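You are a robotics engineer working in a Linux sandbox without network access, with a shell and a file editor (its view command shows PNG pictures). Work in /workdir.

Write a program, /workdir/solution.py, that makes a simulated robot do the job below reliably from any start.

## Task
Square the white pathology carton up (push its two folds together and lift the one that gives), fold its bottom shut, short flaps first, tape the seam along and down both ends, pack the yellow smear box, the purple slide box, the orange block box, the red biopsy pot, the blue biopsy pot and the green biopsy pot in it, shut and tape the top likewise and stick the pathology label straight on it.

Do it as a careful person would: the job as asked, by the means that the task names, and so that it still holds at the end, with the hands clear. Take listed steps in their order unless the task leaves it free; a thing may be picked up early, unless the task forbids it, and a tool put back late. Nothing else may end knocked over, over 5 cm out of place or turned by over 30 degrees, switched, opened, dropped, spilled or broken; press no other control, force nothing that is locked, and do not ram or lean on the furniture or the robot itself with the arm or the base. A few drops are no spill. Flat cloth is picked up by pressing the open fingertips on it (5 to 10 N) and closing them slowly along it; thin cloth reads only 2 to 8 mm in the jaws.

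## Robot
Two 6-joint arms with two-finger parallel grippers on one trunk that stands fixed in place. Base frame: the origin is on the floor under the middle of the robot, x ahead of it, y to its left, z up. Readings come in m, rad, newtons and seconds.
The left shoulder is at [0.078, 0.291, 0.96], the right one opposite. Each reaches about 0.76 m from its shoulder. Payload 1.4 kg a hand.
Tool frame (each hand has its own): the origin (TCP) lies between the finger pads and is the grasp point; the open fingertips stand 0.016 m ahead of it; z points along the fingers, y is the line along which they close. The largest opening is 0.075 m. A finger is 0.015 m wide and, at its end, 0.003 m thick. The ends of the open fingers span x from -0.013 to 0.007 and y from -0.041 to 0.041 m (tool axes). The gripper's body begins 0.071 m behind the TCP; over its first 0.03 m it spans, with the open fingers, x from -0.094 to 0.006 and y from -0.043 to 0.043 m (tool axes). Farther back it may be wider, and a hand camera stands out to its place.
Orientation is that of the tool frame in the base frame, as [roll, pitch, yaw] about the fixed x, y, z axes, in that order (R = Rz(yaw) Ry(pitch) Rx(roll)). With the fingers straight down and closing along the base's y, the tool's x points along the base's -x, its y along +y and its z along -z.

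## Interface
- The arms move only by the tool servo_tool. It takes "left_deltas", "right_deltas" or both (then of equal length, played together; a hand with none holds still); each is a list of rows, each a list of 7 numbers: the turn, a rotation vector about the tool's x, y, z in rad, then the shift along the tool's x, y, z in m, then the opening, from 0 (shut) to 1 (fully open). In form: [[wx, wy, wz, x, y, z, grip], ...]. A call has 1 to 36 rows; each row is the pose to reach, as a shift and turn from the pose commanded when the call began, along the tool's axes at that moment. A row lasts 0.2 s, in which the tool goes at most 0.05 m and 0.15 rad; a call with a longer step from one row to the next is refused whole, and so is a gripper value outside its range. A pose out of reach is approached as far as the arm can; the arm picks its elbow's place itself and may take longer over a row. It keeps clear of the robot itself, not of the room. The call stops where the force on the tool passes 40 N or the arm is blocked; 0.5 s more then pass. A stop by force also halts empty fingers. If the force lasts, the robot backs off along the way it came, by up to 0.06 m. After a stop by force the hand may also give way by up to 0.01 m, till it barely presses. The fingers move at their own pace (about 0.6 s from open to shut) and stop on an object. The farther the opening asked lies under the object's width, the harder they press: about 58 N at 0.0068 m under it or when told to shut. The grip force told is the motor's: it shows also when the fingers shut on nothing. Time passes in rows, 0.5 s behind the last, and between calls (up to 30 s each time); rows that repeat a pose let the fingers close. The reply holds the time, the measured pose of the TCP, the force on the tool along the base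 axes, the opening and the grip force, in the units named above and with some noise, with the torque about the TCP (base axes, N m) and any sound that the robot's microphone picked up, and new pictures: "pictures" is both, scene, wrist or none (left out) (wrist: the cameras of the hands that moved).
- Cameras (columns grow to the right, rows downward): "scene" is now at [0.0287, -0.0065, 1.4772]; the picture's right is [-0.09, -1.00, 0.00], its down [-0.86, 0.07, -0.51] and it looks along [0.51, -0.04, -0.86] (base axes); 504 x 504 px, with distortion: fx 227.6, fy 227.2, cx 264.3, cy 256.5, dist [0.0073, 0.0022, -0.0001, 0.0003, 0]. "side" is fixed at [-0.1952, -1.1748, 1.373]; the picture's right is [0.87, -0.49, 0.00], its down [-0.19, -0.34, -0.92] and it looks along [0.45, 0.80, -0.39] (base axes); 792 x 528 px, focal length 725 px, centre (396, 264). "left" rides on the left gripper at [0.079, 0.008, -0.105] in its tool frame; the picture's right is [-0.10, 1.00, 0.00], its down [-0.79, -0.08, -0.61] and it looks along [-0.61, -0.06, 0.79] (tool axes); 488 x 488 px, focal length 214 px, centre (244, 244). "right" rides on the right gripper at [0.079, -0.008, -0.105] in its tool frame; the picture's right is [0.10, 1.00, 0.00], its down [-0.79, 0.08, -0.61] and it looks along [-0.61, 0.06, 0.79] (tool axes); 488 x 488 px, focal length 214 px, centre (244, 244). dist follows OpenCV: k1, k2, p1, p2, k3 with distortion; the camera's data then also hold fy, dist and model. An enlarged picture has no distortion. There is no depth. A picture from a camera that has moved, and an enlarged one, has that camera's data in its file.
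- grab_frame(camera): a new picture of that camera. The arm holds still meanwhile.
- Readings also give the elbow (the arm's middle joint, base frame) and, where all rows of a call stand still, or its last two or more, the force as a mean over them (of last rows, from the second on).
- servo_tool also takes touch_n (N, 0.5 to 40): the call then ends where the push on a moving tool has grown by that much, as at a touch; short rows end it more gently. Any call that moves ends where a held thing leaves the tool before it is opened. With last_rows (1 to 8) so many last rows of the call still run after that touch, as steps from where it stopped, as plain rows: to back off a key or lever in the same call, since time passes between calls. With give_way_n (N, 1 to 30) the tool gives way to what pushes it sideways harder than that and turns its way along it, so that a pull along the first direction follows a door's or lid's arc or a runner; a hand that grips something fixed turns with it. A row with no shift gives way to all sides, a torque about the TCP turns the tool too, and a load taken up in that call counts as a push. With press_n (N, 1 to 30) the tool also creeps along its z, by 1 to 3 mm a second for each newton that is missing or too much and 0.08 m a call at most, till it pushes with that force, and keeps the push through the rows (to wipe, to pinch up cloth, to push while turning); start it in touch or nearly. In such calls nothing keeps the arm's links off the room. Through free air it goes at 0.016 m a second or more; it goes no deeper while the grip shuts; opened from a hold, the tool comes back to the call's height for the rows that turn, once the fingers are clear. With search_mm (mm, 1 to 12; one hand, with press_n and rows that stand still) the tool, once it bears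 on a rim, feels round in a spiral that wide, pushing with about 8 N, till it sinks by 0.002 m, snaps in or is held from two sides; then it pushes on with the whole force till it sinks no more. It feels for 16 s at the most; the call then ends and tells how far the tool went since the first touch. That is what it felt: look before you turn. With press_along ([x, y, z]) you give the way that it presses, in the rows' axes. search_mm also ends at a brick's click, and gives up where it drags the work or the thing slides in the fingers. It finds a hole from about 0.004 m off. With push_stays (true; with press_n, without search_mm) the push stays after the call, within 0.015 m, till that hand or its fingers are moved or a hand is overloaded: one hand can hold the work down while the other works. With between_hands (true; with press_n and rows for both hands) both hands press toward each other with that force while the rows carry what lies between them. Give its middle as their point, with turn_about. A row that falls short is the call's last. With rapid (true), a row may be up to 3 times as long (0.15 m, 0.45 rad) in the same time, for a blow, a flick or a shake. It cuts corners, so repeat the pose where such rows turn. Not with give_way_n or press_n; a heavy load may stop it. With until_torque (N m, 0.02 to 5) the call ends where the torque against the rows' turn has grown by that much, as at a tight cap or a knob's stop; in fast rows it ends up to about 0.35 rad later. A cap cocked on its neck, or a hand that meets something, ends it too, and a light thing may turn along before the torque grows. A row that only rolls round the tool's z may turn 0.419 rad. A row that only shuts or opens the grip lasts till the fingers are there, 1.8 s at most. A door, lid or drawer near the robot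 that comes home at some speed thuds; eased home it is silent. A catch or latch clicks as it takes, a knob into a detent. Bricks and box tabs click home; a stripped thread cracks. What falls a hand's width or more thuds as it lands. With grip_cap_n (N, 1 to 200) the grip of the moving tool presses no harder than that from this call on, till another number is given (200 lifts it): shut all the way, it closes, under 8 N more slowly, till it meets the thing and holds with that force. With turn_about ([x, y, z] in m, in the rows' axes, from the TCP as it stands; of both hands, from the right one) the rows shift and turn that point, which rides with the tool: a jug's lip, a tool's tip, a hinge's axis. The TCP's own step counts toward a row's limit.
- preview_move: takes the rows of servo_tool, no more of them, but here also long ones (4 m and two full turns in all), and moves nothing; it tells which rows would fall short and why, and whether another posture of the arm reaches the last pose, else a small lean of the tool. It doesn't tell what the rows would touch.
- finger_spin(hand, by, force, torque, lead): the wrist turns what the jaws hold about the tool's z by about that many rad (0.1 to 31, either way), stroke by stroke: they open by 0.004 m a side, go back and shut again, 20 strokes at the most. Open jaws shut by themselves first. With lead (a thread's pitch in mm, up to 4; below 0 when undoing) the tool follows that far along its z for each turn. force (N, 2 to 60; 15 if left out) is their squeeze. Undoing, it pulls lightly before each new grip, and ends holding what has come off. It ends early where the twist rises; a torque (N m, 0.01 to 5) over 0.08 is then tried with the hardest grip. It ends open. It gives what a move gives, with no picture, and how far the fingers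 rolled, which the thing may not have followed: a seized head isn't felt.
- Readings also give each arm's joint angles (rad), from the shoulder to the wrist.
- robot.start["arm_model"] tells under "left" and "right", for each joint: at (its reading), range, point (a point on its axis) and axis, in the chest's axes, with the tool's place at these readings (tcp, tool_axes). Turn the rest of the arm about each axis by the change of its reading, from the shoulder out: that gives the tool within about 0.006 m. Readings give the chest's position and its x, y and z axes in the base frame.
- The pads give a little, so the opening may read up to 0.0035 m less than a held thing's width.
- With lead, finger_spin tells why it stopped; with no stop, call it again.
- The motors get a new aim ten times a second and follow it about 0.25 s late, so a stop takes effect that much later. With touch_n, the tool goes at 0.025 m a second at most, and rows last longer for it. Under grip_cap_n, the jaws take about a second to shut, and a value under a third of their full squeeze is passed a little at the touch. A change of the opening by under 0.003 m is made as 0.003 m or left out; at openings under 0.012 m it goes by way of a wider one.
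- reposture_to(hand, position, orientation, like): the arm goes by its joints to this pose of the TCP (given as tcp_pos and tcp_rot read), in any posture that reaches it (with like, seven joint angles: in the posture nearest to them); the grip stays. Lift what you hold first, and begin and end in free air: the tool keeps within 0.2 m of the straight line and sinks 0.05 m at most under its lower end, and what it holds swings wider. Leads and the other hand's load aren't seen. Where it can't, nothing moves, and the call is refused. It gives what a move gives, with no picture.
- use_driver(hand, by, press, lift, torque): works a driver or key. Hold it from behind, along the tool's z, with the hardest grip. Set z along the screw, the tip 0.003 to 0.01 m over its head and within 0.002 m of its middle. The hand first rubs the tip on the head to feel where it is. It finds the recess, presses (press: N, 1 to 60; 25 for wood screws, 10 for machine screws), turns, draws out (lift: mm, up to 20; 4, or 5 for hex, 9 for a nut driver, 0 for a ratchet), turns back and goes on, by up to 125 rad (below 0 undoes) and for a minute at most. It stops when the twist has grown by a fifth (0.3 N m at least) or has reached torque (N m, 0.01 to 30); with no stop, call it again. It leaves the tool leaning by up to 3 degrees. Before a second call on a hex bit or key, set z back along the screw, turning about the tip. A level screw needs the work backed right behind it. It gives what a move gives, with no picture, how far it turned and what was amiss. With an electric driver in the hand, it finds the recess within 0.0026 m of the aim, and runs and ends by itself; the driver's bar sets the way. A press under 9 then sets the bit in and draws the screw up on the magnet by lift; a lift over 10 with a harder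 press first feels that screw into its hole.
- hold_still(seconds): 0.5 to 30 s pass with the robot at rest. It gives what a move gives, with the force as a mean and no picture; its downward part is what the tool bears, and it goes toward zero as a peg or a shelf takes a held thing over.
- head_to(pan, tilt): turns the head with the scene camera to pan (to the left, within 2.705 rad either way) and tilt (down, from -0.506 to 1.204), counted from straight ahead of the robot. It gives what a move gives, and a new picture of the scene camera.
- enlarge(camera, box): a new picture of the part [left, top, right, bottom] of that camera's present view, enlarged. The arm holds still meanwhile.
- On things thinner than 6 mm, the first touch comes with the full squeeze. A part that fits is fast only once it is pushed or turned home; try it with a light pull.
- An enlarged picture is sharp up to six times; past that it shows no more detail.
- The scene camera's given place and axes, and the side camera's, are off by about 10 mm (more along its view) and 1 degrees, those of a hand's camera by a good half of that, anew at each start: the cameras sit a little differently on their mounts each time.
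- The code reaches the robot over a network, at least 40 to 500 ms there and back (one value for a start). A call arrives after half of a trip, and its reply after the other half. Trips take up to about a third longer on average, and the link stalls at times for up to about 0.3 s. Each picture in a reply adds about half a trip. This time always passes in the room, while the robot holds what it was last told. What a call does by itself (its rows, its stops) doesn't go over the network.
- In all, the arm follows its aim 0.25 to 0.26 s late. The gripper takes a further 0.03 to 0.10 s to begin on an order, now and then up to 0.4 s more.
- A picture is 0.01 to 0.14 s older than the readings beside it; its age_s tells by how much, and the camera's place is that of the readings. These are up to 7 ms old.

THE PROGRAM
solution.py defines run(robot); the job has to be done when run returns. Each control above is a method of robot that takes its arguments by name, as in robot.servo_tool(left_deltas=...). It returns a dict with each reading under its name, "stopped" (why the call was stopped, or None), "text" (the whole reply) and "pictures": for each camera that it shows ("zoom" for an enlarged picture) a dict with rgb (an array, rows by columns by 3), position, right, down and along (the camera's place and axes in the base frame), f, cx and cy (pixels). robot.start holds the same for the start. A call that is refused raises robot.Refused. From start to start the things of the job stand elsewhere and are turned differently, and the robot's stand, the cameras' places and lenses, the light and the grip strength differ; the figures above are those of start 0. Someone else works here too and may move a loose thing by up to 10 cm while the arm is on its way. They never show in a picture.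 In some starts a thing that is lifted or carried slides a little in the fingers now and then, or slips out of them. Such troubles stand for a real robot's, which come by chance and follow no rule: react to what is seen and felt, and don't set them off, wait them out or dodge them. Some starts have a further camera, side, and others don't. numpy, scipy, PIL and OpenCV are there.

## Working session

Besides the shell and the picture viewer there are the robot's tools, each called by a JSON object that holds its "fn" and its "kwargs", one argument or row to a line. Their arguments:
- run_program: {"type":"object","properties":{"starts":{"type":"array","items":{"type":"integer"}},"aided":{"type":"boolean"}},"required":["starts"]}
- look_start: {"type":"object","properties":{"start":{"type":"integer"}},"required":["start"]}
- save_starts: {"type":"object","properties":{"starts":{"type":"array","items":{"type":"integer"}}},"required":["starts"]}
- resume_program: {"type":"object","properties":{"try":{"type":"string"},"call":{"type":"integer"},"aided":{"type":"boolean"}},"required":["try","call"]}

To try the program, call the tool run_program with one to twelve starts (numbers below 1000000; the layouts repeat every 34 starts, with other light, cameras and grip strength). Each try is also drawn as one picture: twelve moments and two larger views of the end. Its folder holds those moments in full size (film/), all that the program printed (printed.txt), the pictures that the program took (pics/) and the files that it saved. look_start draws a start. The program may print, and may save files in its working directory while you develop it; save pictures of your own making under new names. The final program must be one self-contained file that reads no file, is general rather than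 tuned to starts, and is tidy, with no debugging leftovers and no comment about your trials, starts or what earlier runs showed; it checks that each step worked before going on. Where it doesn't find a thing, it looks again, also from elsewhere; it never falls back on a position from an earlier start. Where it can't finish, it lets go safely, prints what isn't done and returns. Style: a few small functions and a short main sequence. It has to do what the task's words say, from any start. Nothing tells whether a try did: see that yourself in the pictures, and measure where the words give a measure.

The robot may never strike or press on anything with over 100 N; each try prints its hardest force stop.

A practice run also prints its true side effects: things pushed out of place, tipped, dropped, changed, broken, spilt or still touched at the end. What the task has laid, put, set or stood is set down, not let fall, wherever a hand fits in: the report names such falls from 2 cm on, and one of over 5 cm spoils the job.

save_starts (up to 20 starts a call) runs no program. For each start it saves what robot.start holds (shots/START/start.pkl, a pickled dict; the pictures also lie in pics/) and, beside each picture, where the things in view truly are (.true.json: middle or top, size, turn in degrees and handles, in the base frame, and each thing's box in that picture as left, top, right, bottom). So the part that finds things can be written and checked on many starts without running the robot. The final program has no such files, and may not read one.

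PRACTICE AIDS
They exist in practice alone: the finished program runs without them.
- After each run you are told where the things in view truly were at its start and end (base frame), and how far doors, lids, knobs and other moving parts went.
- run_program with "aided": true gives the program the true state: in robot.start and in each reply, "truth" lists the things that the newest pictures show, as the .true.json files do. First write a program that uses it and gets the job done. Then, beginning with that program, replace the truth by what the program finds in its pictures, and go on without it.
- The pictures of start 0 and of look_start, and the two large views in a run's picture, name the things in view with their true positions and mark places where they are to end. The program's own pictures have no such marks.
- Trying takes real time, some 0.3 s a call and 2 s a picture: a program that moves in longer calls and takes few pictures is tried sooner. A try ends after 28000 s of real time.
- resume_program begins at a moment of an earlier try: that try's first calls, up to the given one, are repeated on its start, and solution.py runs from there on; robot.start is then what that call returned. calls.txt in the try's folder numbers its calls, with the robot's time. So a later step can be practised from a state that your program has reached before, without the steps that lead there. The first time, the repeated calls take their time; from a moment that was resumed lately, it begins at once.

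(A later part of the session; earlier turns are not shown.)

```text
   RETRY 470 tape tape:1820 tape_dow:1793 roll_alo:1747 the roller has lost the carton
   RETRY 531 tape tape:1810 shift_bo:1480 find_box:988 locate:935 guesses:933 park:479 settle:388 a hand is held up
   RETRY 567 tape tape:1810 shift_bo:1480 find_box:988 locate:942 the carton is not seen
   RETRY 603 tape tape:1810 shift_bo:1480 find_box:988 locate:942 the carton is not seen
   RETRY 639 tape tape:1810 shift_bo:1480 find_box:988 locate:942 the carton is not seen
   RETRY 675 tape tape:1810 shift_bo:1480 find_box:988 locate:942 the carton is not seen
FAIL tape persist:2063 tape:1810 shift_bo:1480 find_box:988 locate:942 the carton is not seen call 685

start 67: the program crashed; ended at 1104 s after 574 calls; force stops 0; side effects: none; picture: runs/110_start67/film.png
truly, at the start (base frame, m): yellow smear box middle [0.452, 0.49, 0.755], turned -91.0 degrees; white pathology carton inside top [0.503, 0.097, 0.818], turned -123.0 degrees; purple slide box middle [0.622, 0.482, 0.759], turned -90.0 degrees; orange block box middle [0.537, 0.486, 0.761], turned -97.0 degrees; red biopsy pot middle [0.617, 0.387, 0.765], turned -93.0 degrees; blue biopsy pot middle [0.533, 0.391, 0.765], turned -93.0 degrees; green biopsy pot middle [0.448, 0.395, 0.765], turned -93.0 degrees; pathology label middle [0.469, -0.428, 0.815], turned -120.0 degrees; white pathology carton back bottom flap middle [0.383, -0.004, 0.751], turned to 0.0 degrees (shut 90.0, open 0.0); white pathology carton right bottom flap middle [0.367, -0.035, 0.744], turned to -0.0 degrees (shut 90.0, open 0.0); white pathology carton back wall middle [0.458, -0.053, 0.751], turned to 178.0 degrees (shut 90.0, open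 0.0); white pathology carton right wall middle [0.438, -0.082, 0.744], turned to 2.0 degrees (shut 90.0, open 0.0); white pathology carton front bottom flap middle [0.466, 0.121, 0.742], turned to 0.0 degrees (shut 90.0, open 0.0); white pathology carton left bottom flap middle [0.488, 0.149, 0.748], turned to 0.0 degrees (shut 90.0, open 0.0); white pathology carton right top flap middle [0.509, -0.129, 0.744], turned to -0.0 degrees (shut 90.0, open 0.0); white pathology carton back top flap middle [0.532, -0.101, 0.751], turned to 0.0 degrees (shut 90.0, open 0.0)
truly, at the end (base frame, m): white pathology carton middle [0.518, 0.019, 0.792], turned -71.0 degrees; yellow smear box middle [0.472, 0.012, 0.757], turned 110.0 degrees; white pathology carton inside top [0.445, -0.006, 0.748], turned -71.0 degrees; purple slide box middle [0.632, 0.473, 0.759], turned -122.0 degrees; orange block box middle [0.537, 0.486, 0.761], turned -97.0 degrees; red biopsy pot middle [0.617, 0.387, 0.765], turned -93.0 degrees; blue biopsy pot middle [0.533, 0.391, 0.765], turned -93.0 degrees; green biopsy pot middle [0.448, 0.395, 0.765], turned -93.0 degrees; pathology label middle [0.469, -0.428, 0.815], turned -120.0 degrees; specimen tray middle [0.535, 0.446, 0.746], turned -93.0 degrees; sponge middle [0.79, 0.77, 0.82]; label feeder middle [0.492, -0.441, 0.777], turned -120.0 degrees; red tape gun middle [0.329, -0.189, 0.769], turned -49.0 degrees; disinfectant spray trigger middle [0.78, 0.88, 0.979], turned to -0.0 degrees (shut 0.0, open 22.0)
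truly, parts that move: white pathology carton back bottom flap turns from 90 (shut) to 0 (open) degrees: 0 at the start, -14.3 to 90.3 on the way, 90.2 at the end; white pathology carton right bottom flap turns from 90 (shut) to 0 (open) degrees: -0 at the start, -0 to 146.3 on the way, 89.9 at the end; white pathology carton back wall turns from 90 (shut) to 0 (open) degrees: 178 at the start, 45 to 178 on the way, 91.2 at the end; white pathology carton right wall turns from 90 (shut) to 0 (open) degrees: 2 at the start, 2 to 135 on the way, 88.8 at the end; white pathology carton front bottom flap turns from 90 (shut) to 0 (open) degrees: 0 at the start, 0 to 90.3 on the way, 90.2 at the end; white pathology carton left bottom flap turns from 90 (shut) to 0 (open) degrees: 0 at the start, 0 to 147.9 on the way, 89.9 at the end; white pathology carton right top flap turns from 90 (shut) to 0 (open) degrees: -0 at the start, -0 to -0 on the way, -0 at the end; white pathology carton back top flap turns from 90 (shut) to 0 (open) degrees: 0 at the start, 0 to 0.8 on the way, 0.8 at the end
robot_link.py", line 75, in <module>
  File "solution.py", line 3, in run
    def run(robot): staged(robot)
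                    ~~~~~~^^^^^^^
  File "/workdir/h.py", line 203, in staged
    try: f(bot, scene)
         ~^^^^^^^^^^^^
  File "/workdir/main.py", line 2086, in <lambda>
    STEPS = [(name, lambda bot, scene, step=step: persist(bot, scene, *step)) for name, step in zip(NAMES, sum(JOB.values(), []))]
                                                  ~~~~~~~^^^^^^^^^^^^^^^^^^^
  File "/workdir/main.py", line 2063, in persist
    return step(bot, scene, *details)
  File "/workdir/main.py", line 1941, in pack
    take_item(bot, scene, name)
    ~~~~~~~~~^^^^^^^^^^^^^^^^^^
  File "/workdir/main.py", line 1893, in take_item
    item = grip_item(bot, scene, name)
  File "/workdir/main.py", line 1866, in grip_item
    item = approach(bot, lambda: scene.find_item(name), over, lambda: scene.item_close_up(name), scene.items[name])
  File "/workdir/main.py", line 1178, in approach
    before, thing = thing, close_up() or find()
                           ~~~~~~~~^^
  File "/workdir/main.py", line 1866, in <lambda>
    item = approach(bot, lambda: scene.find_item(name), over, lambda: scene.item_close_up(name), scene.items[name])
                                                                      ~~~~~~~~~~~~~~~~~~~^^^^^^
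  File "/workdir/main.py", line 1128, in item_close_up
    found[other] = self.close_up(view, lambda values: item_wire(values, size), self.items[other])
                   ~~~~~~~~~~~~~^^^^^^^^^^^^^^^^^^^^^^^^^^^^^^^^^^^^^^^^^^^^^^^^^^^^^^^^^^^^^^^^^
  File "/workdir/main.py", line 918, in close_up
    fits = [fit(raised, view.search(raised, np.r_[pose.values, up], 0.016, 3), [0.008, 0.008, 3, 0.008], [view], (9, 6, 4, 3)) for up in (-0.008, 0, 0.008)]
                        ~~~~~~~~~~~^^^^^^^^^^^^^^^^^^^^^^^^^^^^^^^^^^^^^^^^^^
  File "/workdir/main.py", line 586, in search
    maps = np.array([cv2.GaussianBlur(cv2.dilate(cv2.medianBlur(m.astype(np.float32), 3), np.ones((1 + int(blur),) * 2)), (0, 0), blur / 2) for m in maps])
                                                                                          ~~~~~~~^^^^^^^^^^^^^^^^^^^^^^
    a = empty(shape, dtype, order, device=device)
ValueError: negative dimensions are not allowed

start 62: the program ran to its end; ended at 1516 s after 945 calls; force stops 0; side effects: lab pot green was dropped, not set down; green biopsy pot was let fall 7 cm into its place; picture: runs/110_start62/film.png
truly, at the start (base frame, m): white pathology carton middle [0.457, 0.053, 0.742], turned -84.0 degrees; yellow smear box middle [0.582, 0.41, 0.755], turned 136.0 degrees; white pathology carton inside top [0.413, 0.049, 0.818], turned -84.0 degrees; purple slide box middle [0.459, 0.292, 0.759], turned 137.0 degrees; orange block box middle [0.521, 0.351, 0.761], turned 130.0 degrees; red biopsy pot middle [0.394, 0.361, 0.765], turned 134.0 degrees; blue biopsy pot middle [0.455, 0.42, 0.765], turned 134.0 degrees; green biopsy pot middle [0.516, 0.478, 0.765], turned 134.0 degrees; pathology label middle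 [0.466, -0.449, 0.815], turned -107.0 degrees; white pathology carton back bottom flap middle [0.384, -0.105, 0.751], turned to 0.0 degrees (shut 90.0, open 0.0); white pathology carton front bottom flap middle [0.369, 0.044, 0.742], turned to 0.0 degrees (shut 90.0, open 0.0); white pathology carton right bottom flap middle [0.392, -0.14, 0.744], turned to -0.0 degrees (shut 90.0, open 0.0); white pathology carton left bottom flap middle [0.369, 0.079, 0.748], turned to 0.0 degrees (shut 90.0, open 0.0); white pathology carton back wall middle [0.472, -0.096, 0.751], turned to 178.0 degrees (shut 90.0, open 0.0); white pathology carton right wall middle [0.476, -0.131, 0.744], turned to 2.0 degrees (shut 90.0, open 0.0); white pathology carton left wall middle [0.454, 0.088, 0.748], turned to 2.0 degrees (shut 90.0, open 0.0)
truly, at the end (base frame, m): white pathology carton middle [0.36, -0.016, 0.792], turned 101.0 degrees; yellow smear box middle [0.408, -0.001, 0.757], turned -79.0 degrees; white pathology carton inside top [0.435, -0.001, 0.748], turned 101.0 degrees; purple slide box middle [0.468, 0.007, 0.762], turned -80.0 degrees; orange block box middle [0.393, 0.069, 0.764], turned -79.0 degrees; red biopsy pot middle [0.455, 0.085, 0.768], turned -65.0 degrees; blue biopsy pot middle [0.481, -0.061, 0.768], turned -18.0 degrees; green biopsy pot middle [0.602, 0.541, 0.761], turned 129.0 degrees; pathology label middle [0.466, -0.449, 0.815], turned -107.0 degrees; label feeder middle [0.49, -0.456, 0.777], turned -107.0 degrees; specimen tray middle [0.493, 0.38, 0.746], turned 134.0 degrees; red tape gun middle [0.362, -0.232, 0.769], turned -74.0 degrees
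truly, parts that move: white pathology carton back bottom flap turns from 90 (shut) to 0 (open) degrees: 0 at the start, -24.7 to 90.3 on the way, 90.1 at the end; white pathology carton front bottom flap turns from 90 (shut) to 0 (open) degrees: 0 at the start, -0.2 to 90.3 on the way, 90.1 at the end; white pathology carton right bottom flap turns from 90 (shut) to 0 (open) degrees: -0 at the start, -0 to 146.2 on the way, 89.7 at the end; white pathology carton left bottom flap turns from 90 (shut) to 0 (open) degrees: 0 at the start, 0 to 148.8 on the way, 89.7 at the end; white pathology carton back wall turns from 90 (shut) to 0 (open) degrees: 178 at the start, 45 to 178 on the way, 91 at the end; white pathology carton right wall turns from 90 (shut) to 0 (open) degrees: 2 at the start, 2 to 135 on the way, 89 at the end; white pathology carton left wall turns from 90 (shut) to 0 (open) degrees: 2 at the start, 2 to 135 on the way, 89 at the end; white pathology carton left top flap turns from 90 (shut) to 0 (open) degrees: 0 at the start, -1.6 to 0 on the way, -1.5 at the end
   NOTE 789 green ['stopped in row 3 (left hand): the held thing left the tool; the commanded pose is now the measured one']
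   RETRY 789 green pack:1941 take_ite:1898 stopped in row 3 (left hand): the held thing left the tool; 
   RETRY 819 green pack:1941 take_ite:1889 grip_ite:1866 approach:1178 find_ite:1120 locate:942 the green biopsy pot is not seen
   RETRY 848 green pack:1941 take_ite:1889 grip_ite:1866 approach:1178 find_ite:1120 locate:942 the green biopsy pot is not seen
   RETRY 877 green pack:1941 take_ite:1889 grip_ite:1866 approach:1178 find_ite:1120 locate:942 the green biopsy pot is not seen
   RETRY 906 green pack:1941 take_ite:1889 grip_ite:1866 approach:1178 find_ite:1120 locate:942 the green biopsy pot is not seen
   RETRY 935 green pack:1941 take_ite:1889 grip_ite:1866 approach:1178 find_ite:1120 locate:942 the green biopsy pot is not seen
FAIL green persist:2063 pack:1941 take_ite:1889 grip_ite:1866 approach:1178 find_ite:1120 locate:942 the green biopsy pot is not seen call 945

start 55: the program ran to its end; ended at 1095 s after 787 calls; force stops 1, the hardest at 40 N; side effects: none; picture: runs/110_start55/film.png
truly, at the start (base frame, m): white pathology carton middle [0.508, -0.013, 0.742], turned -108.0 degrees; yellow smear box middle [0.614, 0.377, 0.755], turned 122.0 degrees; white pathology carton inside top [0.465, 0.001, 0.818], turned -108.0 degrees; purple slide box middle [0.467, 0.292, 0.759], turned 123.0 degrees; orange block box middle [0.54, 0.334, 0.761], turned 116.0 degrees; red biopsy pot middle [0.419, 0.374, 0.765], turned 120.0 degrees; blue biopsy pot middle [0.492, 0.417, 0.765], turned 120.0 degrees; green biopsy pot middle [0.566, 0.459, 0.765], turned 120.0 degrees; pathology label middle [0.462, -0.538, 0.815], turned -91.0 degrees; white pathology carton back bottom flap middle [0.377, -0.129, 0.751], turned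 to 0.0 degrees (shut 90.0, open 0.0); white pathology carton front bottom flap middle [0.423, 0.014, 0.742], turned to 0.0 degrees (shut 90.0, open 0.0); white pathology carton left bottom flap middle [0.438, 0.046, 0.748], turned to 0.0 degrees (shut 90.0, open 0.0); white pathology carton back wall middle [0.462, -0.156, 0.751], turned to 178.0 degrees (shut 90.0, open 0.0); white pathology carton left wall middle [0.518, 0.02, 0.748], turned to 2.0 degrees (shut 90.0, open 0.0); white pathology carton back top flap middle [0.546, -0.183, 0.751], turned to 0.0 degrees (shut 90.0, open 0.0); white pathology carton front top flap middle [0.592, -0.04, 0.742], turned to 0.0 degrees (shut 90.0, open 0.0)
truly, at the end (base frame, m): white pathology carton middle [0.513, -0.126, 0.866], turned -26.0 degrees; yellow smear box middle [0.614, 0.377, 0.755], turned 122.0 degrees; white pathology carton inside top [0.546, -0.057, 0.911], turned -26.0 degrees; purple slide box middle [0.467, 0.292, 0.759], turned 123.0 degrees; orange block box middle [0.54, 0.334, 0.761], turned 116.0 degrees; red biopsy pot middle [0.419, 0.374, 0.765], turned 120.0 degrees; blue biopsy pot middle [0.492, 0.417, 0.765], turned 120.0 degrees; green biopsy pot middle [0.566, 0.459, 0.765], turned 120.0 degrees; pathology label middle [0.462, -0.538, 0.815], turned -92.0 degrees; label feeder middle [0.488, -0.539, 0.777], turned -92.0 degrees; specimen tray middle [0.52, 0.369, 0.746], turned 120.0 degrees
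truly, parts that move: white pathology carton back bottom flap turns from 90 (shut) to 0 (open) degrees: 0 at the start, -26 to 90.3 on the way, 51 at the end; white pathology carton front bottom flap turns from 90 (shut) to 0 (open) degrees: 0 at the start, -0.5 to 90.3 on the way, 52.8 at the end; white pathology carton left bottom flap turns from 90 (shut) to 0 (open) degrees: 0 at the start, 0 to 149.1 on the way, 87.2 at the end; white pathology carton back wall turns from 90 (shut) to 0 (open) degrees: 178 at the start, 45 to 178 on the way, 90.1 at the end; white pathology carton left wall turns from 90 (shut) to 0 (open) degrees: 2 at the start, 2 to 135 on the way, 89.9 at the end; white pathology carton back top flap turns from 90 (shut) to 0 (open) degrees: 0 at the start, 0 to 1.4 on the way, 0.6 at the end; white pathology carton front top flap turns from 90 (shut) to 0 (open) degrees: 0 at the start, -1.4 to 1.7 on the way, 0.4 at the end; white pathology carton left top flap turns from 90 (shut) to 0 (open) degrees: 0 at the start, -2.5 to 0 on the way, -1.1 at the end
   NOTE 417 tape ['stopped in row 14 (right hand): the held thing left the tool; the commanded pose is now the measured one']
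   SOUND 417 tape thud
   RETRY 418 tape tape:1815 stopped in row 14 (right hand): the held thing left the tool
   RETRY 500 tape tape:1813 fetch_gu:1724 turn_gun:1709 take_gun:1666 approach:1171 find_gun:1030 locate:942 the tape gun is not seen
   RETRY 556 tape tape:1813 fetch_gu:1724 turn_gun:1709 take_gun:1666 approach:1171 find_gun:1030 locate:942 the tape gun is not seen
   RETRY 628 tape tape:1813 fetch_gu:1724 turn_gun:1709 take_gun:1666 approach:1171 find_gun:1030 locate:942 the tape gun is not seen
   NOTE 651 tape ['stopped in row 2 (left hand): the force on the tool passed its limit at 40 N (the readings are from after the stop); the commanded pose is now the measured one']
   RETRY 651 tape tape:1810 shift_bo:1488 pinch:1449 approach:1176 settle:390 stopped in row 2 (left hand): the force on the tool passed i
   RETRY 776 tape tape:1810 shift_bo:1492 the carton cannot be slid to its place
FAIL tape persist:2063 tape:1810 shift_bo:1492 the carton cannot be slid to its place call 787

start 40: the program ran to its end; ended at 1360 s after 907 calls; force stops 0; side effects: none; picture: runs/110_start40/film.png
truly, at the start (base frame, m): white pathology carton middle [0.451, 0.075, 0.742], turned -72.0 degrees; yellow smear box middle [0.339, 0.296, 0.755], turned -10.0 degrees; white pathology carton inside top [0.409, 0.061, 0.818], turned -72.0 degrees; purple slide box middle [0.373, 0.462, 0.759], turned -9.0 degrees; orange block box middle [0.356, 0.379, 0.761], turned -16.0 degrees; red biopsy pot middle [0.466, 0.443, 0.765], turned -12.0 degrees; blue biopsy pot middle [0.449, 0.36, 0.765], turned -12.0 degrees; green biopsy pot middle [0.432, 0.277, 0.765], turned -12.0 degrees; pathology label middle [0.416, -0.459, 0.815], turned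 -75.0 degrees; white pathology carton front bottom flap middle [0.367, 0.047, 0.742], turned to 0.0 degrees (shut 90.0, open 0.0); white pathology carton back bottom flap middle [0.413, -0.095, 0.751], turned to 0.0 degrees (shut 90.0, open 0.0); white pathology carton left bottom flap middle [0.359, 0.082, 0.748], turned to 0.0 degrees (shut 90.0, open 0.0); white pathology carton left wall middle [0.44, 0.108, 0.748], turned to 2.0 degrees (shut 90.0, open 0.0); white pathology carton back wall middle [0.498, -0.068, 0.751], turned to 178.0 degrees (shut 90.0, open 0.0); specimen tray middle [0.395, 0.371, 0.746], turned -12.0 degrees; red tape gun middle [0.432, -0.27, 0.769], turned -12.0 degrees
truly, at the end (base frame, m): white pathology carton middle [0.677, -0.291, 0.866], turned 93.0 degrees; yellow smear box middle [0.339, 0.296, 0.755], turned -10.0 degrees; white pathology carton inside top [0.6, -0.296, 0.911], turned 93.0 degrees; purple slide box middle [0.373, 0.462, 0.759], turned -9.0 degrees; orange block box middle [0.356, 0.379, 0.761], turned -16.0 degrees; red biopsy pot middle [0.466, 0.443, 0.765], turned -12.0 degrees; blue biopsy pot middle [0.449, 0.36, 0.765], turned -12.0 degrees; green biopsy pot middle [0.432, 0.277, 0.765], turned -12.0 degrees; pathology label middle [0.418, -0.46, 0.815], turned -78.0 degrees; label feeder middle [0.443, -0.455, 0.777], turned -78.0 degrees; specimen tray middle [0.395, 0.371, 0.746], turned -12.0 degrees; white pathology carton back wall middle [0.524, -0.297, 0.866], turned to 91.4 degrees (shut 90.0, open 0.0); white pathology carton left wall middle [0.607, -0.406, 0.866], turned to 88.6 degrees (shut 90.0, open 0.0); white pathology carton left bottom flap middle [0.605, -0.368, 0.913], turned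 to 89.7 degrees (shut 90.0, open 0.0); red tape gun middle [0.318, -0.215, 0.769], turned -52.0 degrees; white pathology carton back bottom flap middle [0.562, -0.295, 0.917], turned to 90.0 degrees (shut 90.0, open 0.0)
truly, parts that move: white pathology carton front bottom flap turns from 90 (shut) to 0 (open) degrees: 0 at the start, -0.4 to 90.3 on the way, 90 at the end; white pathology carton back bottom flap turns from 90 (shut) to 0 (open) degrees: 0 at the start, -11.8 to 90.3 on the way, 90 at the end; white pathology carton left bottom flap turns from 90 (shut) to 0 (open) degrees: 0 at the start, 0 to 148.7 on the way, 89.7 at the end; white pathology carton left wall turns from 90 (shut) to 0 (open) degrees: 2 at the start, 2 to 135 on the way, 88.6 at the end; white pathology carton back wall turns from 90 (shut) to 0 (open) degrees: 178 at the start, 45 to 178 on the way, 91.4 at the end; white pathology carton left top flap turns from 90 (shut) to 0 (open) degrees: 0 at the start, -0.2 to 0.1 on the way, 0.1 at the end; white pathology carton front top flap turns from 90 (shut) to 0 (open) degrees: 0 at the start, 0 to 1.8 on the way, 0.6 at the end; white pathology carton back top flap turns from 90 (shut) to 0 (open) degrees: 0 at the start, -1.5 to 1.1 on the way, -0 at the end
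   RETRY 277 stand stand_up:1381 overturn:1339 the carton has not turned over
   RETRY 512 tape tape:1820 tape_dow:1793 roll_alo:1747 the roller has lost the carton
   RETRY 644 tape tape:1810 shift_bo:1492 the carton cannot be slid to its place
   RETRY 678 tape tape:1810 shift_bo:1488 pinch:1449 approach:1179 a thing does not stay in its place
   RETRY 709 tape tape:1810 shift_bo:1488 pinch:1449 approach:1179 a thing does not stay in its place
   RETRY 772 tape tape:1810 shift_bo:1482 park:479 settle:388 a hand is held up
   RETRY 896 tape tape:1810 shift_bo:1492 the carton cannot be slid to its place
FAIL tape persist:2063 tape:1810 shift_bo:1492 the carton cannot be slid to its place call 907

start 54: the program ran to its end; ended at 2322 s after 1281 calls; force stops 2, the hardest at 66 N; side effects: none; picture: runs/110_start54/film.png
truly, at the start (base frame, m): white pathology carton middle [0.36, 0.17, 0.742], turned -90.0 degrees; yellow smear box middle [0.254, 0.549, 0.755], turned -93.0 degrees; white pathology carton inside top [0.315, 0.17, 0.818], turned -90.0 degrees; purple slide box middle [0.423, 0.533, 0.759], turned -92.0 degrees; orange block box middle [0.339, 0.541, 0.761], turned -99.0 degrees; red biopsy pot middle [0.414, 0.438, 0.765], turned -95.0 degrees; blue biopsy pot middle [0.33, 0.446, 0.765], turned -95.0 degrees; green biopsy pot middle [0.245, 0.454, 0.765], turned -95.0 degrees; pathology label middle [0.364, -0.34, 0.815], turned -90.0 degrees; white pathology carton back bottom flap middle [0.271, 0.02, 0.751], turned to 0.0 degrees (shut 90.0, open 0.0); white pathology carton back wall middle [0.36, 0.02, 0.751], turned to 178.0 degrees (shut 90.0, open 0.0); specimen tray middle [0.335, 0.501, 0.746],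 turned -95.0 degrees; white pathology carton front bottom flap middle [0.271, 0.17, 0.742], turned to 0.0 degrees (shut 90.0, open 0.0); white pathology carton left bottom flap middle [0.275, 0.205, 0.748], turned to 0.0 degrees (shut 90.0, open 0.0); white pathology carton back top flap middle [0.449, 0.02, 0.751], turned to 0.0 degrees (shut 90.0, open 0.0); white pathology carton left wall middle [0.36, 0.205, 0.748], turned to 2.0 degrees (shut 90.0, open 0.0)
truly, at the end (base frame, m): white pathology carton middle [0.431, 0.029, 0.792], turned 102.0 degrees; yellow smear box middle [0.463, 0.041, 0.756], turned -78.0 degrees; white pathology carton inside top [0.506, 0.045, 0.748], turned 102.0 degrees; purple slide box middle [0.539, 0.049, 0.76], turned -77.0 degrees; orange block box middle [0.458, 0.114, 0.764], turned -80.0 degrees; red biopsy pot middle [0.523, 0.114, 0.768], turned 69.0 degrees; blue biopsy pot middle [0.548, -0.012, 0.768], turned 114.0 degrees; green biopsy pot middle [0.49, -0.023, 0.768], turned 91.0 degrees; pathology label middle [0.476, 0.037, 0.845], turned 12.0 degrees; specimen tray middle [0.335, 0.501, 0.746], turned -95.0 degrees; label feeder middle [0.39, -0.341, 0.777], turned -89.0 degrees
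truly, parts that move: white pathology carton back bottom flap turns from 90 (shut) to 0 (open) degrees: 0 at the start, -24.3 to 90.3 on the way, 90 at the end; white pathology carton back wall turns from 90 (shut) to 0 (open) degrees: 178 at the start, 45 to 178 on the way, 91.1 at the end; white pathology carton front bottom flap turns from 90 (shut) to 0 (open) degrees: 0 at the start, 0 to 90.3 on the way, 90 at the end; white pathology carton left bottom flap turns from 90 (shut) to 0 (open) degrees: 0 at the start, 0 to 148.4 on the way, 89.7 at the end; white pathology carton back top flap turns from 90 (shut) to 0 (open) degrees: 0 at the start, -0.2 to 90.3 on the way, 90.2 at the end; white pathology carton left wall turns from 90 (shut) to 0 (open) degrees: 2 at the start, 2 to 135 on the way, 88.9 at the end; white pathology carton left top flap turns from 90 (shut) to 0 (open) degrees: 0 at the start, -2.1 to 130 on the way, 89.9 at the end; white pathology carton front top flap turns from 90 (shut) to 0 (open) degrees: 0 at the start, -12 to 90.3 on the way, 90.2 at the end
   RETRY 533 tape tape:1827 the seam is not taped
   NOTE 1186 stick ['stopped in row 2 (right hand): the force on the tool passed its limit at 66 N (the readings are from after the stop); the commanded pose is now the measured one']
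   RETRY 1186 stick stick_la:2004 take_lab:1988 stopped in row 2 (right hand): the force on the tool passed 
   NOTE 1211 stick ['stopped in row 3 (right hand): the force on the tool passed its limit at 48 N (the readings are from after the stop); the commanded pose is now the measured one']
   RETRY 1211 stick stick_la:2004 take_lab:1988 stopped in row 3 (right hand): the force on the tool passed

start 66: the program ran to its end; ended at 2145 s after 1139 calls; force stops 0; side effects: none; picture: runs/110_start66/film.png
truly, at the start (base frame, m): white pathology carton middle [0.412, 0.128, 0.742], turned -106.0 degrees; yellow smear box middle [0.392, 0.362, 0.755], turned 6.0 degrees; white pathology carton inside top [0.369, 0.14, 0.818], turned -106.0 degrees; purple slide box middle [0.38, 0.531, 0.759], turned 7.0 degrees; orange block box middle [0.386, 0.446, 0.761], turned 0.0 degrees; red biopsy pot middle [0.474, 0.538, 0.765], turned 4.0 degrees; blue biopsy pot middle [0.481, 0.453, 0.765], turned 4.0 degrees; green biopsy pot middle [0.487, 0.368, 0.765], turned 4.0 degrees; pathology label middle [0.399, -0.418, 0.815], turned -82.0 degrees; white pathology carton back bottom flap middle [0.286, 0.008, 0.751], turned to 0.0 degrees (shut 90.0, open 0.0); white pathology carton right bottom flap middle [0.28, -0.027, 0.744], turned to -0.0 degrees (shut 90.0, open 0.0); white pathology carton back wall middle [0.371, -0.016, 0.751], turned to 178.0 degrees (shut 90.0, open 0.0); white pathology carton front bottom flap middle [0.327, 0.152, 0.742], turned to 0.0 degrees (shut 90.0, open 0.0); white pathology carton right wall middle [0.361, -0.05, 0.744], turned to 2.0 degrees (shut 90.0, open 0.0); white pathology carton left bottom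 flap middle [0.34, 0.185, 0.748], turned to 0.0 degrees (shut 90.0, open 0.0); white pathology carton left wall middle [0.422, 0.162, 0.748], turned to 2.0 degrees (shut 90.0, open 0.0)
truly, at the end (base frame, m): white pathology carton middle [0.434, 0.003, 0.792], turned 101.0 degrees; yellow smear box middle [0.474, 0.007, 0.756], turned 100.0 degrees; white pathology carton inside top [0.51, 0.017, 0.748], turned 101.0 degrees; purple slide box middle [0.544, 0.021, 0.76], turned 102.0 degrees; orange block box middle [0.467, 0.079, 0.764], turned 102.0 degrees; red biopsy pot middle [0.53, 0.091, 0.768], turned 21.0 degrees; blue biopsy pot middle [0.555, -0.039, 0.768], turned -17.0 degrees; green biopsy pot middle [0.496, -0.053, 0.768], turned -14.0 degrees; pathology label middle [0.471, 0.016, 0.845], turned 11.0 degrees; label feeder middle [0.425, -0.414, 0.777], turned -82.0 degrees; specimen tray middle [0.426, 0.449, 0.746], turned 4.0 degrees; red tape gun middle [0.414, -0.24, 0.769], turned 6.0 degrees
truly, parts that move: white pathology carton back bottom flap turns from 90 (shut) to 0 (open) degrees: 0 at the start, -17 to 90.3 on the way, 90 at the end; white pathology carton right bottom flap turns from 90 (shut) to 0 (open) degrees: -0 at the start, -0 to 144.1 on the way, 89.7 at the end; white pathology carton back wall turns from 90 (shut) to 0 (open) degrees: 178 at the start, 45 to 178 on the way, 91.2 at the end; white pathology carton front bottom flap turns from 90 (shut) to 0 (open) degrees: 0 at the start, -0.9 to 90.3 on the way, 90 at the end; white pathology carton right wall turns from 90 (shut) to 0 (open) degrees: 2 at the start, 2 to 135 on the way, 88.8 at the end; white pathology carton left bottom flap turns from 90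 (shut) to 0 (open) degrees: 0 at the start, 0 to 148.6 on the way, 89.7 at the end; white pathology carton left wall turns from 90 (shut) to 0 (open) degrees: 2 at the start, 2 to 135 on the way, 88.8 at the end; white pathology carton left top flap turns from 90 (shut) to 0 (open) degrees: 0 at the start, -2.4 to 130 on the way, 89.9 at the end
   RETRY 235 stand stand_up:1381 overturn:1339 the carton has not turned over

start 60: the program ran to its end; ended at 1791 s after 1107 calls; force stops 0; side effects: none; picture: runs/110_start60/film.png
truly, at the start (base frame, m): yellow smear box middle [0.297, 0.521, 0.755], turned -102.0 degrees; white pathology carton inside top [0.358, 0.168, 0.818], turned -123.0 degrees; purple slide box middle [0.462, 0.481, 0.759], turned -101.0 degrees; orange block box middle [0.379, 0.501, 0.761], turned -108.0 degrees; red biopsy pot middle [0.439, 0.389, 0.765], turned -104.0 degrees; blue biopsy pot middle [0.357, 0.409, 0.765], turned -104.0 degrees; green biopsy pot middle [0.274, 0.429, 0.765], turned -104.0 degrees; white pathology carton back wall middle [0.313, 0.018, 0.751], turned to 178.0 degrees (shut 90.0, open 0.0); white pathology carton back bottom flap middle [0.239, 0.067, 0.751], turned to 0.0 degrees (shut 90.0, open 0.0); white pathology carton back top flap middle [0.387, -0.03, 0.751], turned to 0.0 degrees (shut 90.0, open 0.0); white pathology carton left bottom flap middle [0.343, 0.22, 0.748], turned to 0.0 degrees (shut 90.0, open 0.0); specimen tray middle [0.37, 0.462, 0.746], turned -104.0 degrees; white pathology carton front bottom flap middle [0.32, 0.192, 0.742], turned to 0.0 degrees (shut 90.0, open 0.0); white pathology carton left wall middle [0.414, 0.173, 0.748], turned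 to 2.0 degrees (shut 90.0, open 0.0); white pathology carton front top flap middle [0.469, 0.095, 0.742], turned to 0.0 degrees (shut 90.0, open 0.0); white pathology carton left top flap middle [0.485, 0.127, 0.748], turned to 0.0 degrees (shut 90.0, open 0.0)
truly, at the end (base frame, m): white pathology carton middle [0.43, 0.024, 0.792], turned 101.0 degrees; yellow smear box middle [0.468, 0.036, 0.756], turned -80.0 degrees; white pathology carton inside top [0.505, 0.038, 0.748], turned 101.0 degrees; purple slide box middle [0.539, 0.048, 0.762], turned -80.0 degrees; orange block box middle [0.458, 0.108, 0.764], turned -82.0 degrees; red biopsy pot middle [0.529, 0.114, 0.768], turned 61.0 degrees; blue biopsy pot middle [0.55, -0.02, 0.768], turned -112.0 degrees; green biopsy pot middle [0.483, -0.033, 0.768], turned 98.0 degrees; pathology label middle [0.473, 0.03, 0.845], turned 11.0 degrees; specimen tray middle [0.37, 0.462, 0.746], turned -104.0 degrees; label feeder middle [0.419, -0.433, 0.777], turned -64.0 degrees; pink patient top middle [0.607, -0.453, 0.784], its own corners (two of the hem, then the upper outer ends) [[0.616, -0.547, 0.744], [0.588, -0.443, 0.742], [0.736, -0.534, 0.752], [0.548, -0.522, 0.741]], the middle of its top edge [0.64, -0.343, 0.744], 12% lying open; red tape gun middle [0.384, -0.229, 0.769], turned 13.0 degrees
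truly, parts that move: white pathology carton back wall turns from 90 (shut) to 0 (open) degrees: 178 at the start, 45 to 178 on the way, 91.1 at the end; white pathology carton back bottom flap turns from 90 (shut) to 0 (open) degrees: 0 at the start, -25.1 to 90.3 on the way, 90 at the end; white pathology carton back top flap turns from 90 (shut) to 0 (open) degrees: 0 at the start, -0.1 to 90.3 on the way, 90.2 at the end; white pathology carton left bottom flap turns from 90 (shut) to 0 (open) degrees: 0 at the start, 0 to 148.4 on the way, 89.7 at the end; white pathology carton front bottom flap turns from 90 (shut) to 0 (open) degrees: 0 at the start, 0 to 90.3 on the way, 90 at the end; white pathology carton left wall turns from 90 (shut) to 0 (open) degrees: 2 at the start, 2 to 135 on the way, 88.9 at the end; white pathology carton front top flap turns from 90 (shut) to 0 (open) degrees: 0 at the start, -11.2 to 90.3 on the way, 90.2 at the end; white pathology carton left top flap turns from 90 (shut) to 0 (open) degrees: 0 at the start, -1.6 to 130 on the way, 89.9 at the end

start 59: the program ran to its end; ended at 1875 s after 1169 calls; force stops 0; side effects: none; picture: runs/110_start59/film.png
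truly, at the start (base frame, m): yellow smear box middle [0.424, 0.428, 0.755], turned -86.0 degrees; white pathology carton inside top [0.536, 0.141, 0.818], turned -123.0 degrees; purple slide box middle [0.594, 0.434, 0.759], turned -85.0 degrees; orange block box middle [0.509, 0.431, 0.761], turned -92.0 degrees; red biopsy pot middle [0.598, 0.339, 0.765], turned -88.0 degrees; blue biopsy pot middle [0.513, 0.336, 0.765], turned -88.0 degrees; green biopsy pot middle [0.428, 0.333, 0.765], turned -88.0 degrees; pathology label middle [0.552, -0.393, 0.815], turned -114.0 degrees; white pathology carton right bottom flap middle [0.4, 0.009, 0.744], turned to -0.0 degrees (shut 90.0, open 0.0); white pathology carton back bottom flap middle [0.416, 0.041, 0.751], turned to 0.0 degrees (shut 90.0, open 0.0); white pathology carton right wall middle [0.471, -0.038, 0.744], turned to 2.0 degrees (shut 90.0, open 0.0); white pathology carton back wall middle [0.491, -0.008, 0.751], turned to 178.0 degrees (shut 90.0, open 0.0); white pathology carton right top flap middle [0.542, -0.085, 0.744], turned to -0.0 degrees (shut 90.0, open 0.0); white pathology carton back top flap middle [0.565, -0.057, 0.751], turned to 0.0 degrees (shut 90.0, open 0.0); white pathology carton front bottom flap middle [0.499, 0.166, 0.742], turned to 0.0 degrees (shut 90.0, open 0.0); red tape gun middle [0.531, -0.225, 0.769], turned 6.0 degrees
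truly, at the end (base frame, m): white pathology carton middle [0.414, -0.026, 0.792], turned 112.0 degrees; yellow smear box middle [0.449, -0.015, 0.758], turned -71.0 degrees; white pathology carton inside top [0.485, 0.003, 0.748], turned 112.0 degrees; purple slide box middle [0.51, 0.021, 0.761], turned 111.0 degrees; orange block box middle [0.439, 0.057, 0.764], turned -71.0 degrees; red biopsy pot middle [0.481, 0.078, 0.768], turned 86.0 degrees; blue biopsy pot middle [0.538, -0.035, 0.768], turned -63.0 degrees; green biopsy pot middle [0.486, -0.068, 0.768], turned -77.0 degrees; pathology label middle [0.552, -0.393, 0.815], turned -114.0 degrees; specimen tray middle [0.511, 0.391, 0.746], turned -88.0 degrees; label feeder middle [0.576, -0.404, 0.777], turned -114.0 degrees
truly, parts that move: white pathology carton right bottom flap turns from 90 (shut) to 0 (open) degrees: -0 at the start, -0 to 144.8 on the way, 89.7 at the end; white pathology carton back bottom flap turns from 90 (shut) to 0 (open) degrees: 0 at the start, -24 to 90.3 on the way, 90 at the end; white pathology carton right wall turns from 90 (shut) to 0 (open) degrees: 2 at the start, 2 to 135 on the way, 88.9 at the end; white pathology carton back wall turns from 90 (shut) to 0 (open) degrees: 178 at the start, 45 to 178 on the way, 91.1 at the end; white pathology carton right top flap turns from 90 (shut) to 0 (open) degrees: -0 at the start, -8.3 to 130 on the way, 90 at the end; white pathology carton back top flap turns from 90 (shut) to 0 (open) degrees: 0 at the start, -0.5 to 90.3 on the way, 90.3 at the end; white pathology carton front bottom flap turns from 90 (shut) to 0 (open) degrees: 0 at the start, -1 to 90.3 on the way, 90 at the end; white pathology carton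 left bottom flap turns from 90 (shut) to 0 (open) degrees: 0 at the start, 0 to 148.3 on the way, 89.7 at the end
   RETRY 490 tipover overturn:1331 carry:1605 clasp:1576 approach:1174 the left hand cannot reach [0.275 0.205 0.915]
   RETRY 529 tipover tip_over:1615 overturn:1339 the carton has not turned over
   RETRY 1031 gunback return_g:1732 lay_gun:1685 put_down:1187 settle:388 a hand is held up
   NOTE 1088 turn ['left hand out of reach, approached as far as the arm can: row 6 (row 6: the arm would meet the other arm; short by 0.009 m and 0.035 rad)']
   RETRY 1098 stick stick_la:2004 take_lab:1982 approach:1173 way_in:1978 the label is out of reach
   NOTE 1102 stick ['left hand out of reach, approached as far as the arm can: row 1 (row 1: joint 4 at its end (1 is at the shoulder); short by 0.007 m and 0.0 rad)']
   RETRY 1111 stick stick_la:2004 take_lab:1982 approach:1173 way_in:1978 the label is out of reach
   RETRY 1123 stick stick_la:2004 take_lab:1982 approach:1173 way_in:1978 the label is out of reach
   RETRY 1135 stick stick_la:2004 take_lab:1982 approach:1173 way_in:1978 the label is out of reach
   RETRY 1147 stick stick_la:2004 take_lab:1982 approach:1173 way_in:1978 the label is out of reach
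   RETRY 1159 stick stick_la:2004 take_lab:1982 approach:1173 way_in:1978 the label is out of reach
FAIL stick persist:2063 stick_la:2004 take_lab:1982 approach:1173 way_in:1978 the label is out of reach call 1169

start 49: the program ran to its end; ended at 2128 s after 1056 calls; force stops 0; side effects: none; picture: runs/110_start49/film.png
truly, at the start (base frame, m): white pathology carton middle [0.46, 0.12, 0.742], turned -90.0 degrees; yellow smear box middle [0.387, 0.427, 0.755], turned -59.0 degrees; white pathology carton inside top [0.415, 0.12, 0.818], turned -90.0 degrees; purple slide box middle [0.536, 0.509, 0.759], turned -58.0 degrees; orange block box middle [0.462, 0.468, 0.761], turned -65.0 degrees; red biopsy pot middle [0.582, 0.426, 0.765], turned -61.0 degrees; blue biopsy pot middle [0.507, 0.385, 0.765], turned -61.0 degrees; green biopsy pot middle [0.433, 0.344, 0.765], turned -61.0 degrees; pathology label middle [0.464, -0.39, 0.815], turned -90.0 degrees; white pathology carton back bottom flap middle [0.371, -0.03, 0.751], turned to 0.0 degrees (shut 90.0, open 0.0); white pathology carton right bottom flap middle [0.375, -0.065, 0.744], turned to -0.0 degrees (shut 90.0, open 0.0); white pathology carton front bottom flap middle [0.371, 0.12, 0.742], turned to 0.0 degrees (shut 90.0, open 0.0); white pathology carton left bottom flap middle [0.375, 0.155, 0.748], turned to 0.0 degrees (shut 90.0, open 0.0); white pathology carton back wall middle [0.46, -0.03, 0.751], turned to 178.0 degrees (shut 90.0, open 0.0); white pathology carton left wall middle [0.46, 0.155, 0.748], turned to 2.0 degrees (shut 90.0, open 0.0); white pathology carton back top flap middle [0.549, -0.03, 0.751], turned to 0.0 degrees (shut 90.0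, open 0.0)
truly, at the end (base frame, m): white pathology carton middle [0.427, 0.004, 0.792], turned 97.0 degrees; yellow smear box middle [0.469, 0.006, 0.756], turned 98.0 degrees; white pathology carton inside top [0.503, 0.013, 0.748], turned 97.0 degrees; purple slide box middle [0.54, 0.021, 0.762], turned 97.0 degrees; orange block box middle [0.464, 0.079, 0.764], turned 101.0 degrees; red biopsy pot middle [0.528, 0.084, 0.768], turned 94.0 degrees; blue biopsy pot middle [0.541, -0.048, 0.768], turned -71.0 degrees; green biopsy pot middle [0.481, -0.054, 0.768], turned -63.0 degrees; pathology label middle [0.467, 0.015, 0.845], turned 7.0 degrees; specimen tray middle [0.481, 0.433, 0.746], turned -61.0 degrees; label feeder middle [0.49, -0.39, 0.777], turned -90.0 degrees
truly, parts that move: white pathology carton back bottom flap turns from 90 (shut) to 0 (open) degrees: 0 at the start, -23.7 to 90.3 on the way, 90 at the end; white pathology carton right bottom flap turns from 90 (shut) to 0 (open) degrees: -0 at the start, -0 to 141.7 on the way, 89.7 at the end; white pathology carton front bottom flap turns from 90 (shut) to 0 (open) degrees: 0 at the start, 0 to 90.3 on the way, 90 at the end; white pathology carton left bottom flap turns from 90 (shut) to 0 (open) degrees: 0 at the start, 0 to 148.6 on the way, 89.7 at the end; white pathology carton back wall turns from 90 (shut) to 0 (open) degrees: 178 at the start, 45 to 178 on the way, 91.1 at the end; white pathology carton left wall turns from 90 (shut) to 0 (open) degrees: 2 at the start, 2 to 135 on the way, 89 at the end; white pathology carton back top flap turns from 90 (shut) to 0 (open) degrees: 0 at the start, -0.3 to 90.3 on the way, 90.2 at the end; white pathology carton left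 top flap turns from 90 (shut) to 0 (open) degrees: 0 at the start, -4.2 to 130 on the way, 89.9 at the end
```

```bash
cd /workdir
for s in 39 43 57 40 49 59; do echo "== $s"; awk '/== longs /,/== tape /' runs/110_start$s/log.txt | grep -v "fit " | cut -c1-260 | head -14; done
```

```text
== 39
== longs 420
   61 held  bbf=90 bw=91 fbf=90 lbf=90 ltf=0 lw=89 rbf=90 [0.459, -0.099, 0.866] -37.0 90 l[-5 2 -7]
   true-model H, C, roller [1 1 0] [0 -2 0] [-1 -5 0]
[-2 5 -4][2 6 9]rip[1 6 -1][-2 6 -4][-2 8 0][-5 3 3][1 -4 1]rip[1 -8 2]rip[4 -6 1][2 0 2]rip[1 -4 2]rip   67 beside  bbf=90 bw=90 fbf=90 lbf=90 lw=90 rbf=90 [0.459, -0.1, 0.866] -37.0 90 l[1 1 -1] r[3 -1 0]
[1 4 1]rip[-2 7 0]rip[-2 4 -1]rip[0 5 -3]rip[0 1 -4]rip[-3 -2 -7]rip   steep 58
[0 1 -2][-9 -1 -4][-7 -6 -7]rip[1 -9 -2][2 -9 0]rip[2 -8 -1][2 -8 2]   68 rolled  bbf=90 bw=90 fbf=90 lbf=90 lw=90 rbf=90 [0.468, -0.1, 0.866] -35.0 90 l[1 3 -1] r[1 1 2]
   69 cut 48  bbf=90 bw=90 fbf=90 lbf=90 lw=90 rbf=90 [0.469, -0.1, 0.866] -34.0 90 l[0 3 -1] r[0 1 3]
   70 cut 40 snap bbf=90 bw=90 fbf=90 lbf=90 lw=90 rbf=90 [0.469, -0.1, 0.866] -34.0 90 l[1 3 -1] r[1 3 4]
   71 taped  bbf=90 bw=90 fbf=90 lbf=90 lw=90 rbf=90 [0.469, -0.099, 0.867] -34.0 90 l[0 3 -1] r[10 -1 9]
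   73 tape [0.94 0.86]

== tape 518
== 43
== longs 386
   58 held  bbf=90 bw=92 fbf=90 lbf=90 ltf=1 lw=88 rbf=90 [0.458, -0.097, 0.866] -36.0 90 l[-4 2 -9] r[-4 1 2]
   true-model H, C, roller [1 -4 -1] [2 -4 -2] [5 -4 -3]
[-3 9 3][3 10 9]rip[2 10 -1][0 10 -3][0 10 -1]rip[-5 3 3]rip[-1 1 2][1 -10 2][3 -2 2]rip[1 0 2]rip[1 1 2]rip   64 beside  bbf=90 bw=92 fbf=90 lbf=90 lw=88 rbf=90 [0.458, -0.096, 0.866] -36.0 90 l[-3 1 -4] r[-1 2 0]
[0 -1 1]rip[0 2 0]rip[-1 2 -1]rip[-1 8 -1]rip[0 0 -2]rip[-2 -1 -3]   steep 58
[0 1 0][-3 4 -1][-8 -6 -3]rip[-15 -25 -8][1 -32 2][9 -32 11][1 -34 -2]   65 rolled  bbf=90 bw=92 fbf=90 lbf=90 ltf=1 lw=88 [0.533, -0.084, 0.866] -11.0 90 l[-1 7 -4] r[1 1 -2]
   66 cut 48  bbf=90 bw=92 fbf=90 lbf=90 lw=88 rbf=90 [0.576, -0.062, 0.868] 5.0 90 l[0 9 -4] r[16 -24 3]
   67 cut 40 snap bbf=90 bw=92 fbf=90 lbf=90 lw=88 rbf=90 [0.582, -0.057, 0.867] 7.0 90 l[2 11 -4] r[18 -21 5]
   68 taped  bbf=90 bw=92 fbf=90 lbf=90 lw=88 rbf=90 [0.556, -0.059, 0.885] 7.0 90 l[-24 8 -3] r[10 3 11]
   71 tape [0.94 0.86]

== tape 482
== 57
== longs 396
   60 held  bbf=90 bw=92 fbf=90 lbf=90 ltf=1 lw=88 rbf=90 [0.467, -0.093, 0.866] -36.0 90 l[-5 3 -12]
   true-model H, C, roller [0 1 1] [1 0 1] [2 -3 1]
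[1 5 6]rip[1 5 0][1 4 -9][2 5 3]rip[-2 5 -1][-4 -4 3][-1 -6 2][3 -7 2]rip[4 -6 2]rip[2 -1 2]rip[0 -1 2]rip   66 beside  bbf=90 bw=92 fbf=90 lbf=90 ltf=1 lw=88 [0.467, -0.093, 0.866] -36.0 90 l[-3 3 -4] r[1 0 0]
[-1 1 1]rip[0 7 1]rip[-3 4 1]rip[-1 7 1]rip[-2 -2 0]rip[-3 -1 0]   steep 58
[-3 0 -4][-13 0 -14][-18 -23 -7]snap[-17 -59 -6]   RETRY 470 tape tape:1820 tape_dow:1793 roll_alo:1747 the roller has lost the carton
   way 7 left [1, -1, 48]
   RETRY 531 tape tape:1810 shift_bo:1480 find_box:988 locate:935 guesses:933 park:479 settle:388 a hand is held up
   RETRY 567 tape tape:1810 shift_bo:1480 find_box:988 locate:942 the carton is not seen
   RETRY 603 tape tape:1810 shift_bo:1480 find_box:988 locate:942 the carton is not seen
   RETRY 639 tape tape:1810 shift_bo:1480 find_box:988 locate:942 the carton is not seen
   RETRY 675 tape tape:1810 shift_bo:1480 find_box:988 locate:942 the carton is not seen
FAIL tape persist:2063 tape:1810 shift_bo:1480 find_box:988 locate:942 the carton is not seen call 685
== 40
== longs 444
   73 held  bbf=90 bw=91 fbf=90 lbf=90 ltf=0 lw=89 rbf=90 [0.462, -0.092, 0.866] -36.0 90 l[-7 2 -10] r[-1 -1 -3]
   true-model H, C, roller [1 -3 3] [1 -1 3] [2 2 3]
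[-2 2 -2][2 3 8]rip[0 3 -2][-1 5 -4][-2 8 3]rip[-5 1 -4][2 -2 -5]rip[2 -10 -5]rip[3 0 -6][3 -4 -6]rip[2 -1 -6]rip   79 beside  bbf=90 bw=91 fbf=90 lbf=90 lw=89 rbf=90 [0.461, -0.091, 0.866] -36.0 90 l[-1 2 -3] r[2 2 0]
[-1 3 -6]rip[-2 8 -6]rip[-2 3 -5]rip[-1 6 -4]rip[0 -1 -3]rip[-2 0 -4]rip   steep 58
[-2 0 -1][-13 -5 -6][-17 -30 -9]rip[-22 -67 -15]   RETRY 512 tape tape:1820 tape_dow:1793 roll_alo:1747 the roller has lost the carton
   way 6.5 left [1, -1, 65]
   way 7 left [1, -1, 48]
   way 7 left [1, -1, 48]
   way 7 left [1, -1, 48]
   way 7 left [1, -1, 48]
   RETRY 644 tape tape:1810 shift_bo:1492 the carton cannot be slid to its place
   way 7 left [1, 1, 48]
   RETRY 678 tape tape:1810 shift_bo:1488 pinch:1449 approach:1179 a thing does not stay in its place
== 49
== longs 389
   58 held  bbf=90 bw=91 fbf=90 lbf=90 ltf=0 lw=89 rbf=90 [0.457, -0.096, 0.866] -36.0 90 l[-4 3 -9]
   true-model H, C, roller [-1 -1 -1] [1 -1 -1] [3 -1 -1]
[-1 6 2][0 7 8]rip[-1 8 -2][-1 9 -1][-1 10 1]rip[-2 2 1][3 -1 0]rip[0 -9 0]rip[1 -1 -1]rip[1 -1 -1]rip[1 -4 -1]rip   64 beside  bbf=90 bw=91 fbf=90 lbf=90 lw=89 rbf=90 [0.457, -0.096, 0.866] -36.0 90 l[1 2 -3] r[3 0 0]
[0 2 -1]rip[-3 5 -2]rip[-3 5 -2]rip[-1 4 -2]rip[0 0 -3]rip[-3 0 -5]rip   steep 58
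[0 3 -1][-12 0 -8][-9 -9 -7]rip[1 -9 -5]rip[4 -9 -3][3 -9 6][0 -8 -1]   65 rolled  bbf=90 bw=91 fbf=90 lbf=90 lw=89 rbf=90 [0.468, -0.098, 0.866] -32.0 90 l[-1 2 -4] r[0 0 -1]
   66 cut 48  bbf=90 bw=91 fbf=90 lbf=90 lw=89 rbf=90 [0.468, -0.098, 0.866] -32.0 90 l[-1 2 -4] r[2 3 5]
   67 cut 40 snap bbf=90 bw=91 fbf=90 lbf=90 lw=89 rbf=90 [0.468, -0.098, 0.866] -32.0 90 l[-1 2 -4] r[2 3 7]
   68 taped  bbf=90 bw=91 fbf=90 lbf=90 lw=89 rbf=90 [0.468, -0.098, 0.867] -32.0 90 l[-2 2 -4] r[13 -3 12]
   70 tape [0.94 0.86]

== tape 481
== 59
== longs 384
   58 held  bbf=90 bw=91 fbf=90 lbf=90 ltf=0 lw=89 rbf=90 [0.453, -0.105, 0.866] -37.0 90 l[-7 3 -9] r[-3 0 0]
   true-model H, C, roller [0 3 1] [0 2 1] [-1 -1 2]
[-2 3 -2][4 3 12]rip[3 3 2][-3 3 -4][-3 5 -1][-4 -1 6][0 -3 5]rip[2 -8 5]rip[2 -3 5]rip[2 0 5]rip[1 -3 5]rip   64 beside  bbf=90 bw=91 fbf=90 lbf=90 lw=89 rbf=90 [0.452, -0.106, 0.866] -37.0 90 l[-1 1 -3] r[3 0 0]
[1 3 5]rip[-2 8 4]rip[-2 5 4]rip[-1 6 3]rip[1 -1 2]rip[-3 -4 0]   steep 58
[-1 2 -1][-7 5 -6][-8 0 -6]rip[-1 -3 -1][1 -3 -1]rip[2 -3 2][2 -3 2]   65 rolled  bbf=90 bw=91 fbf=90 lbf=90 ltf=0 lw=89 [0.461, -0.106, 0.866] -35.0 90 l[-5 3 -4] r[1 2 2]
   66 cut 48  bbf=90 bw=91 fbf=90 lbf=90 ltf=0 lw=89 [0.461, -0.106, 0.866] -35.0 90 l[-5 3 -4] r[2 3 4]
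   67 cut 40 snap bbf=90 bw=91 fbf=90 lbf=90 ltf=0 lw=89 [0.461, -0.106, 0.866] -35.0 90 l[-5 3 -4] r[3 4 6]
   68 taped  bbf=90 bw=91 fbf=90 lbf=90 ltf=0 lw=89 [0.461, -0.106, 0.867] -35.0 90 l[-5 3 -4] r[11 -2 10]
   70 tape [0.94 0.86]

== tape 477
```

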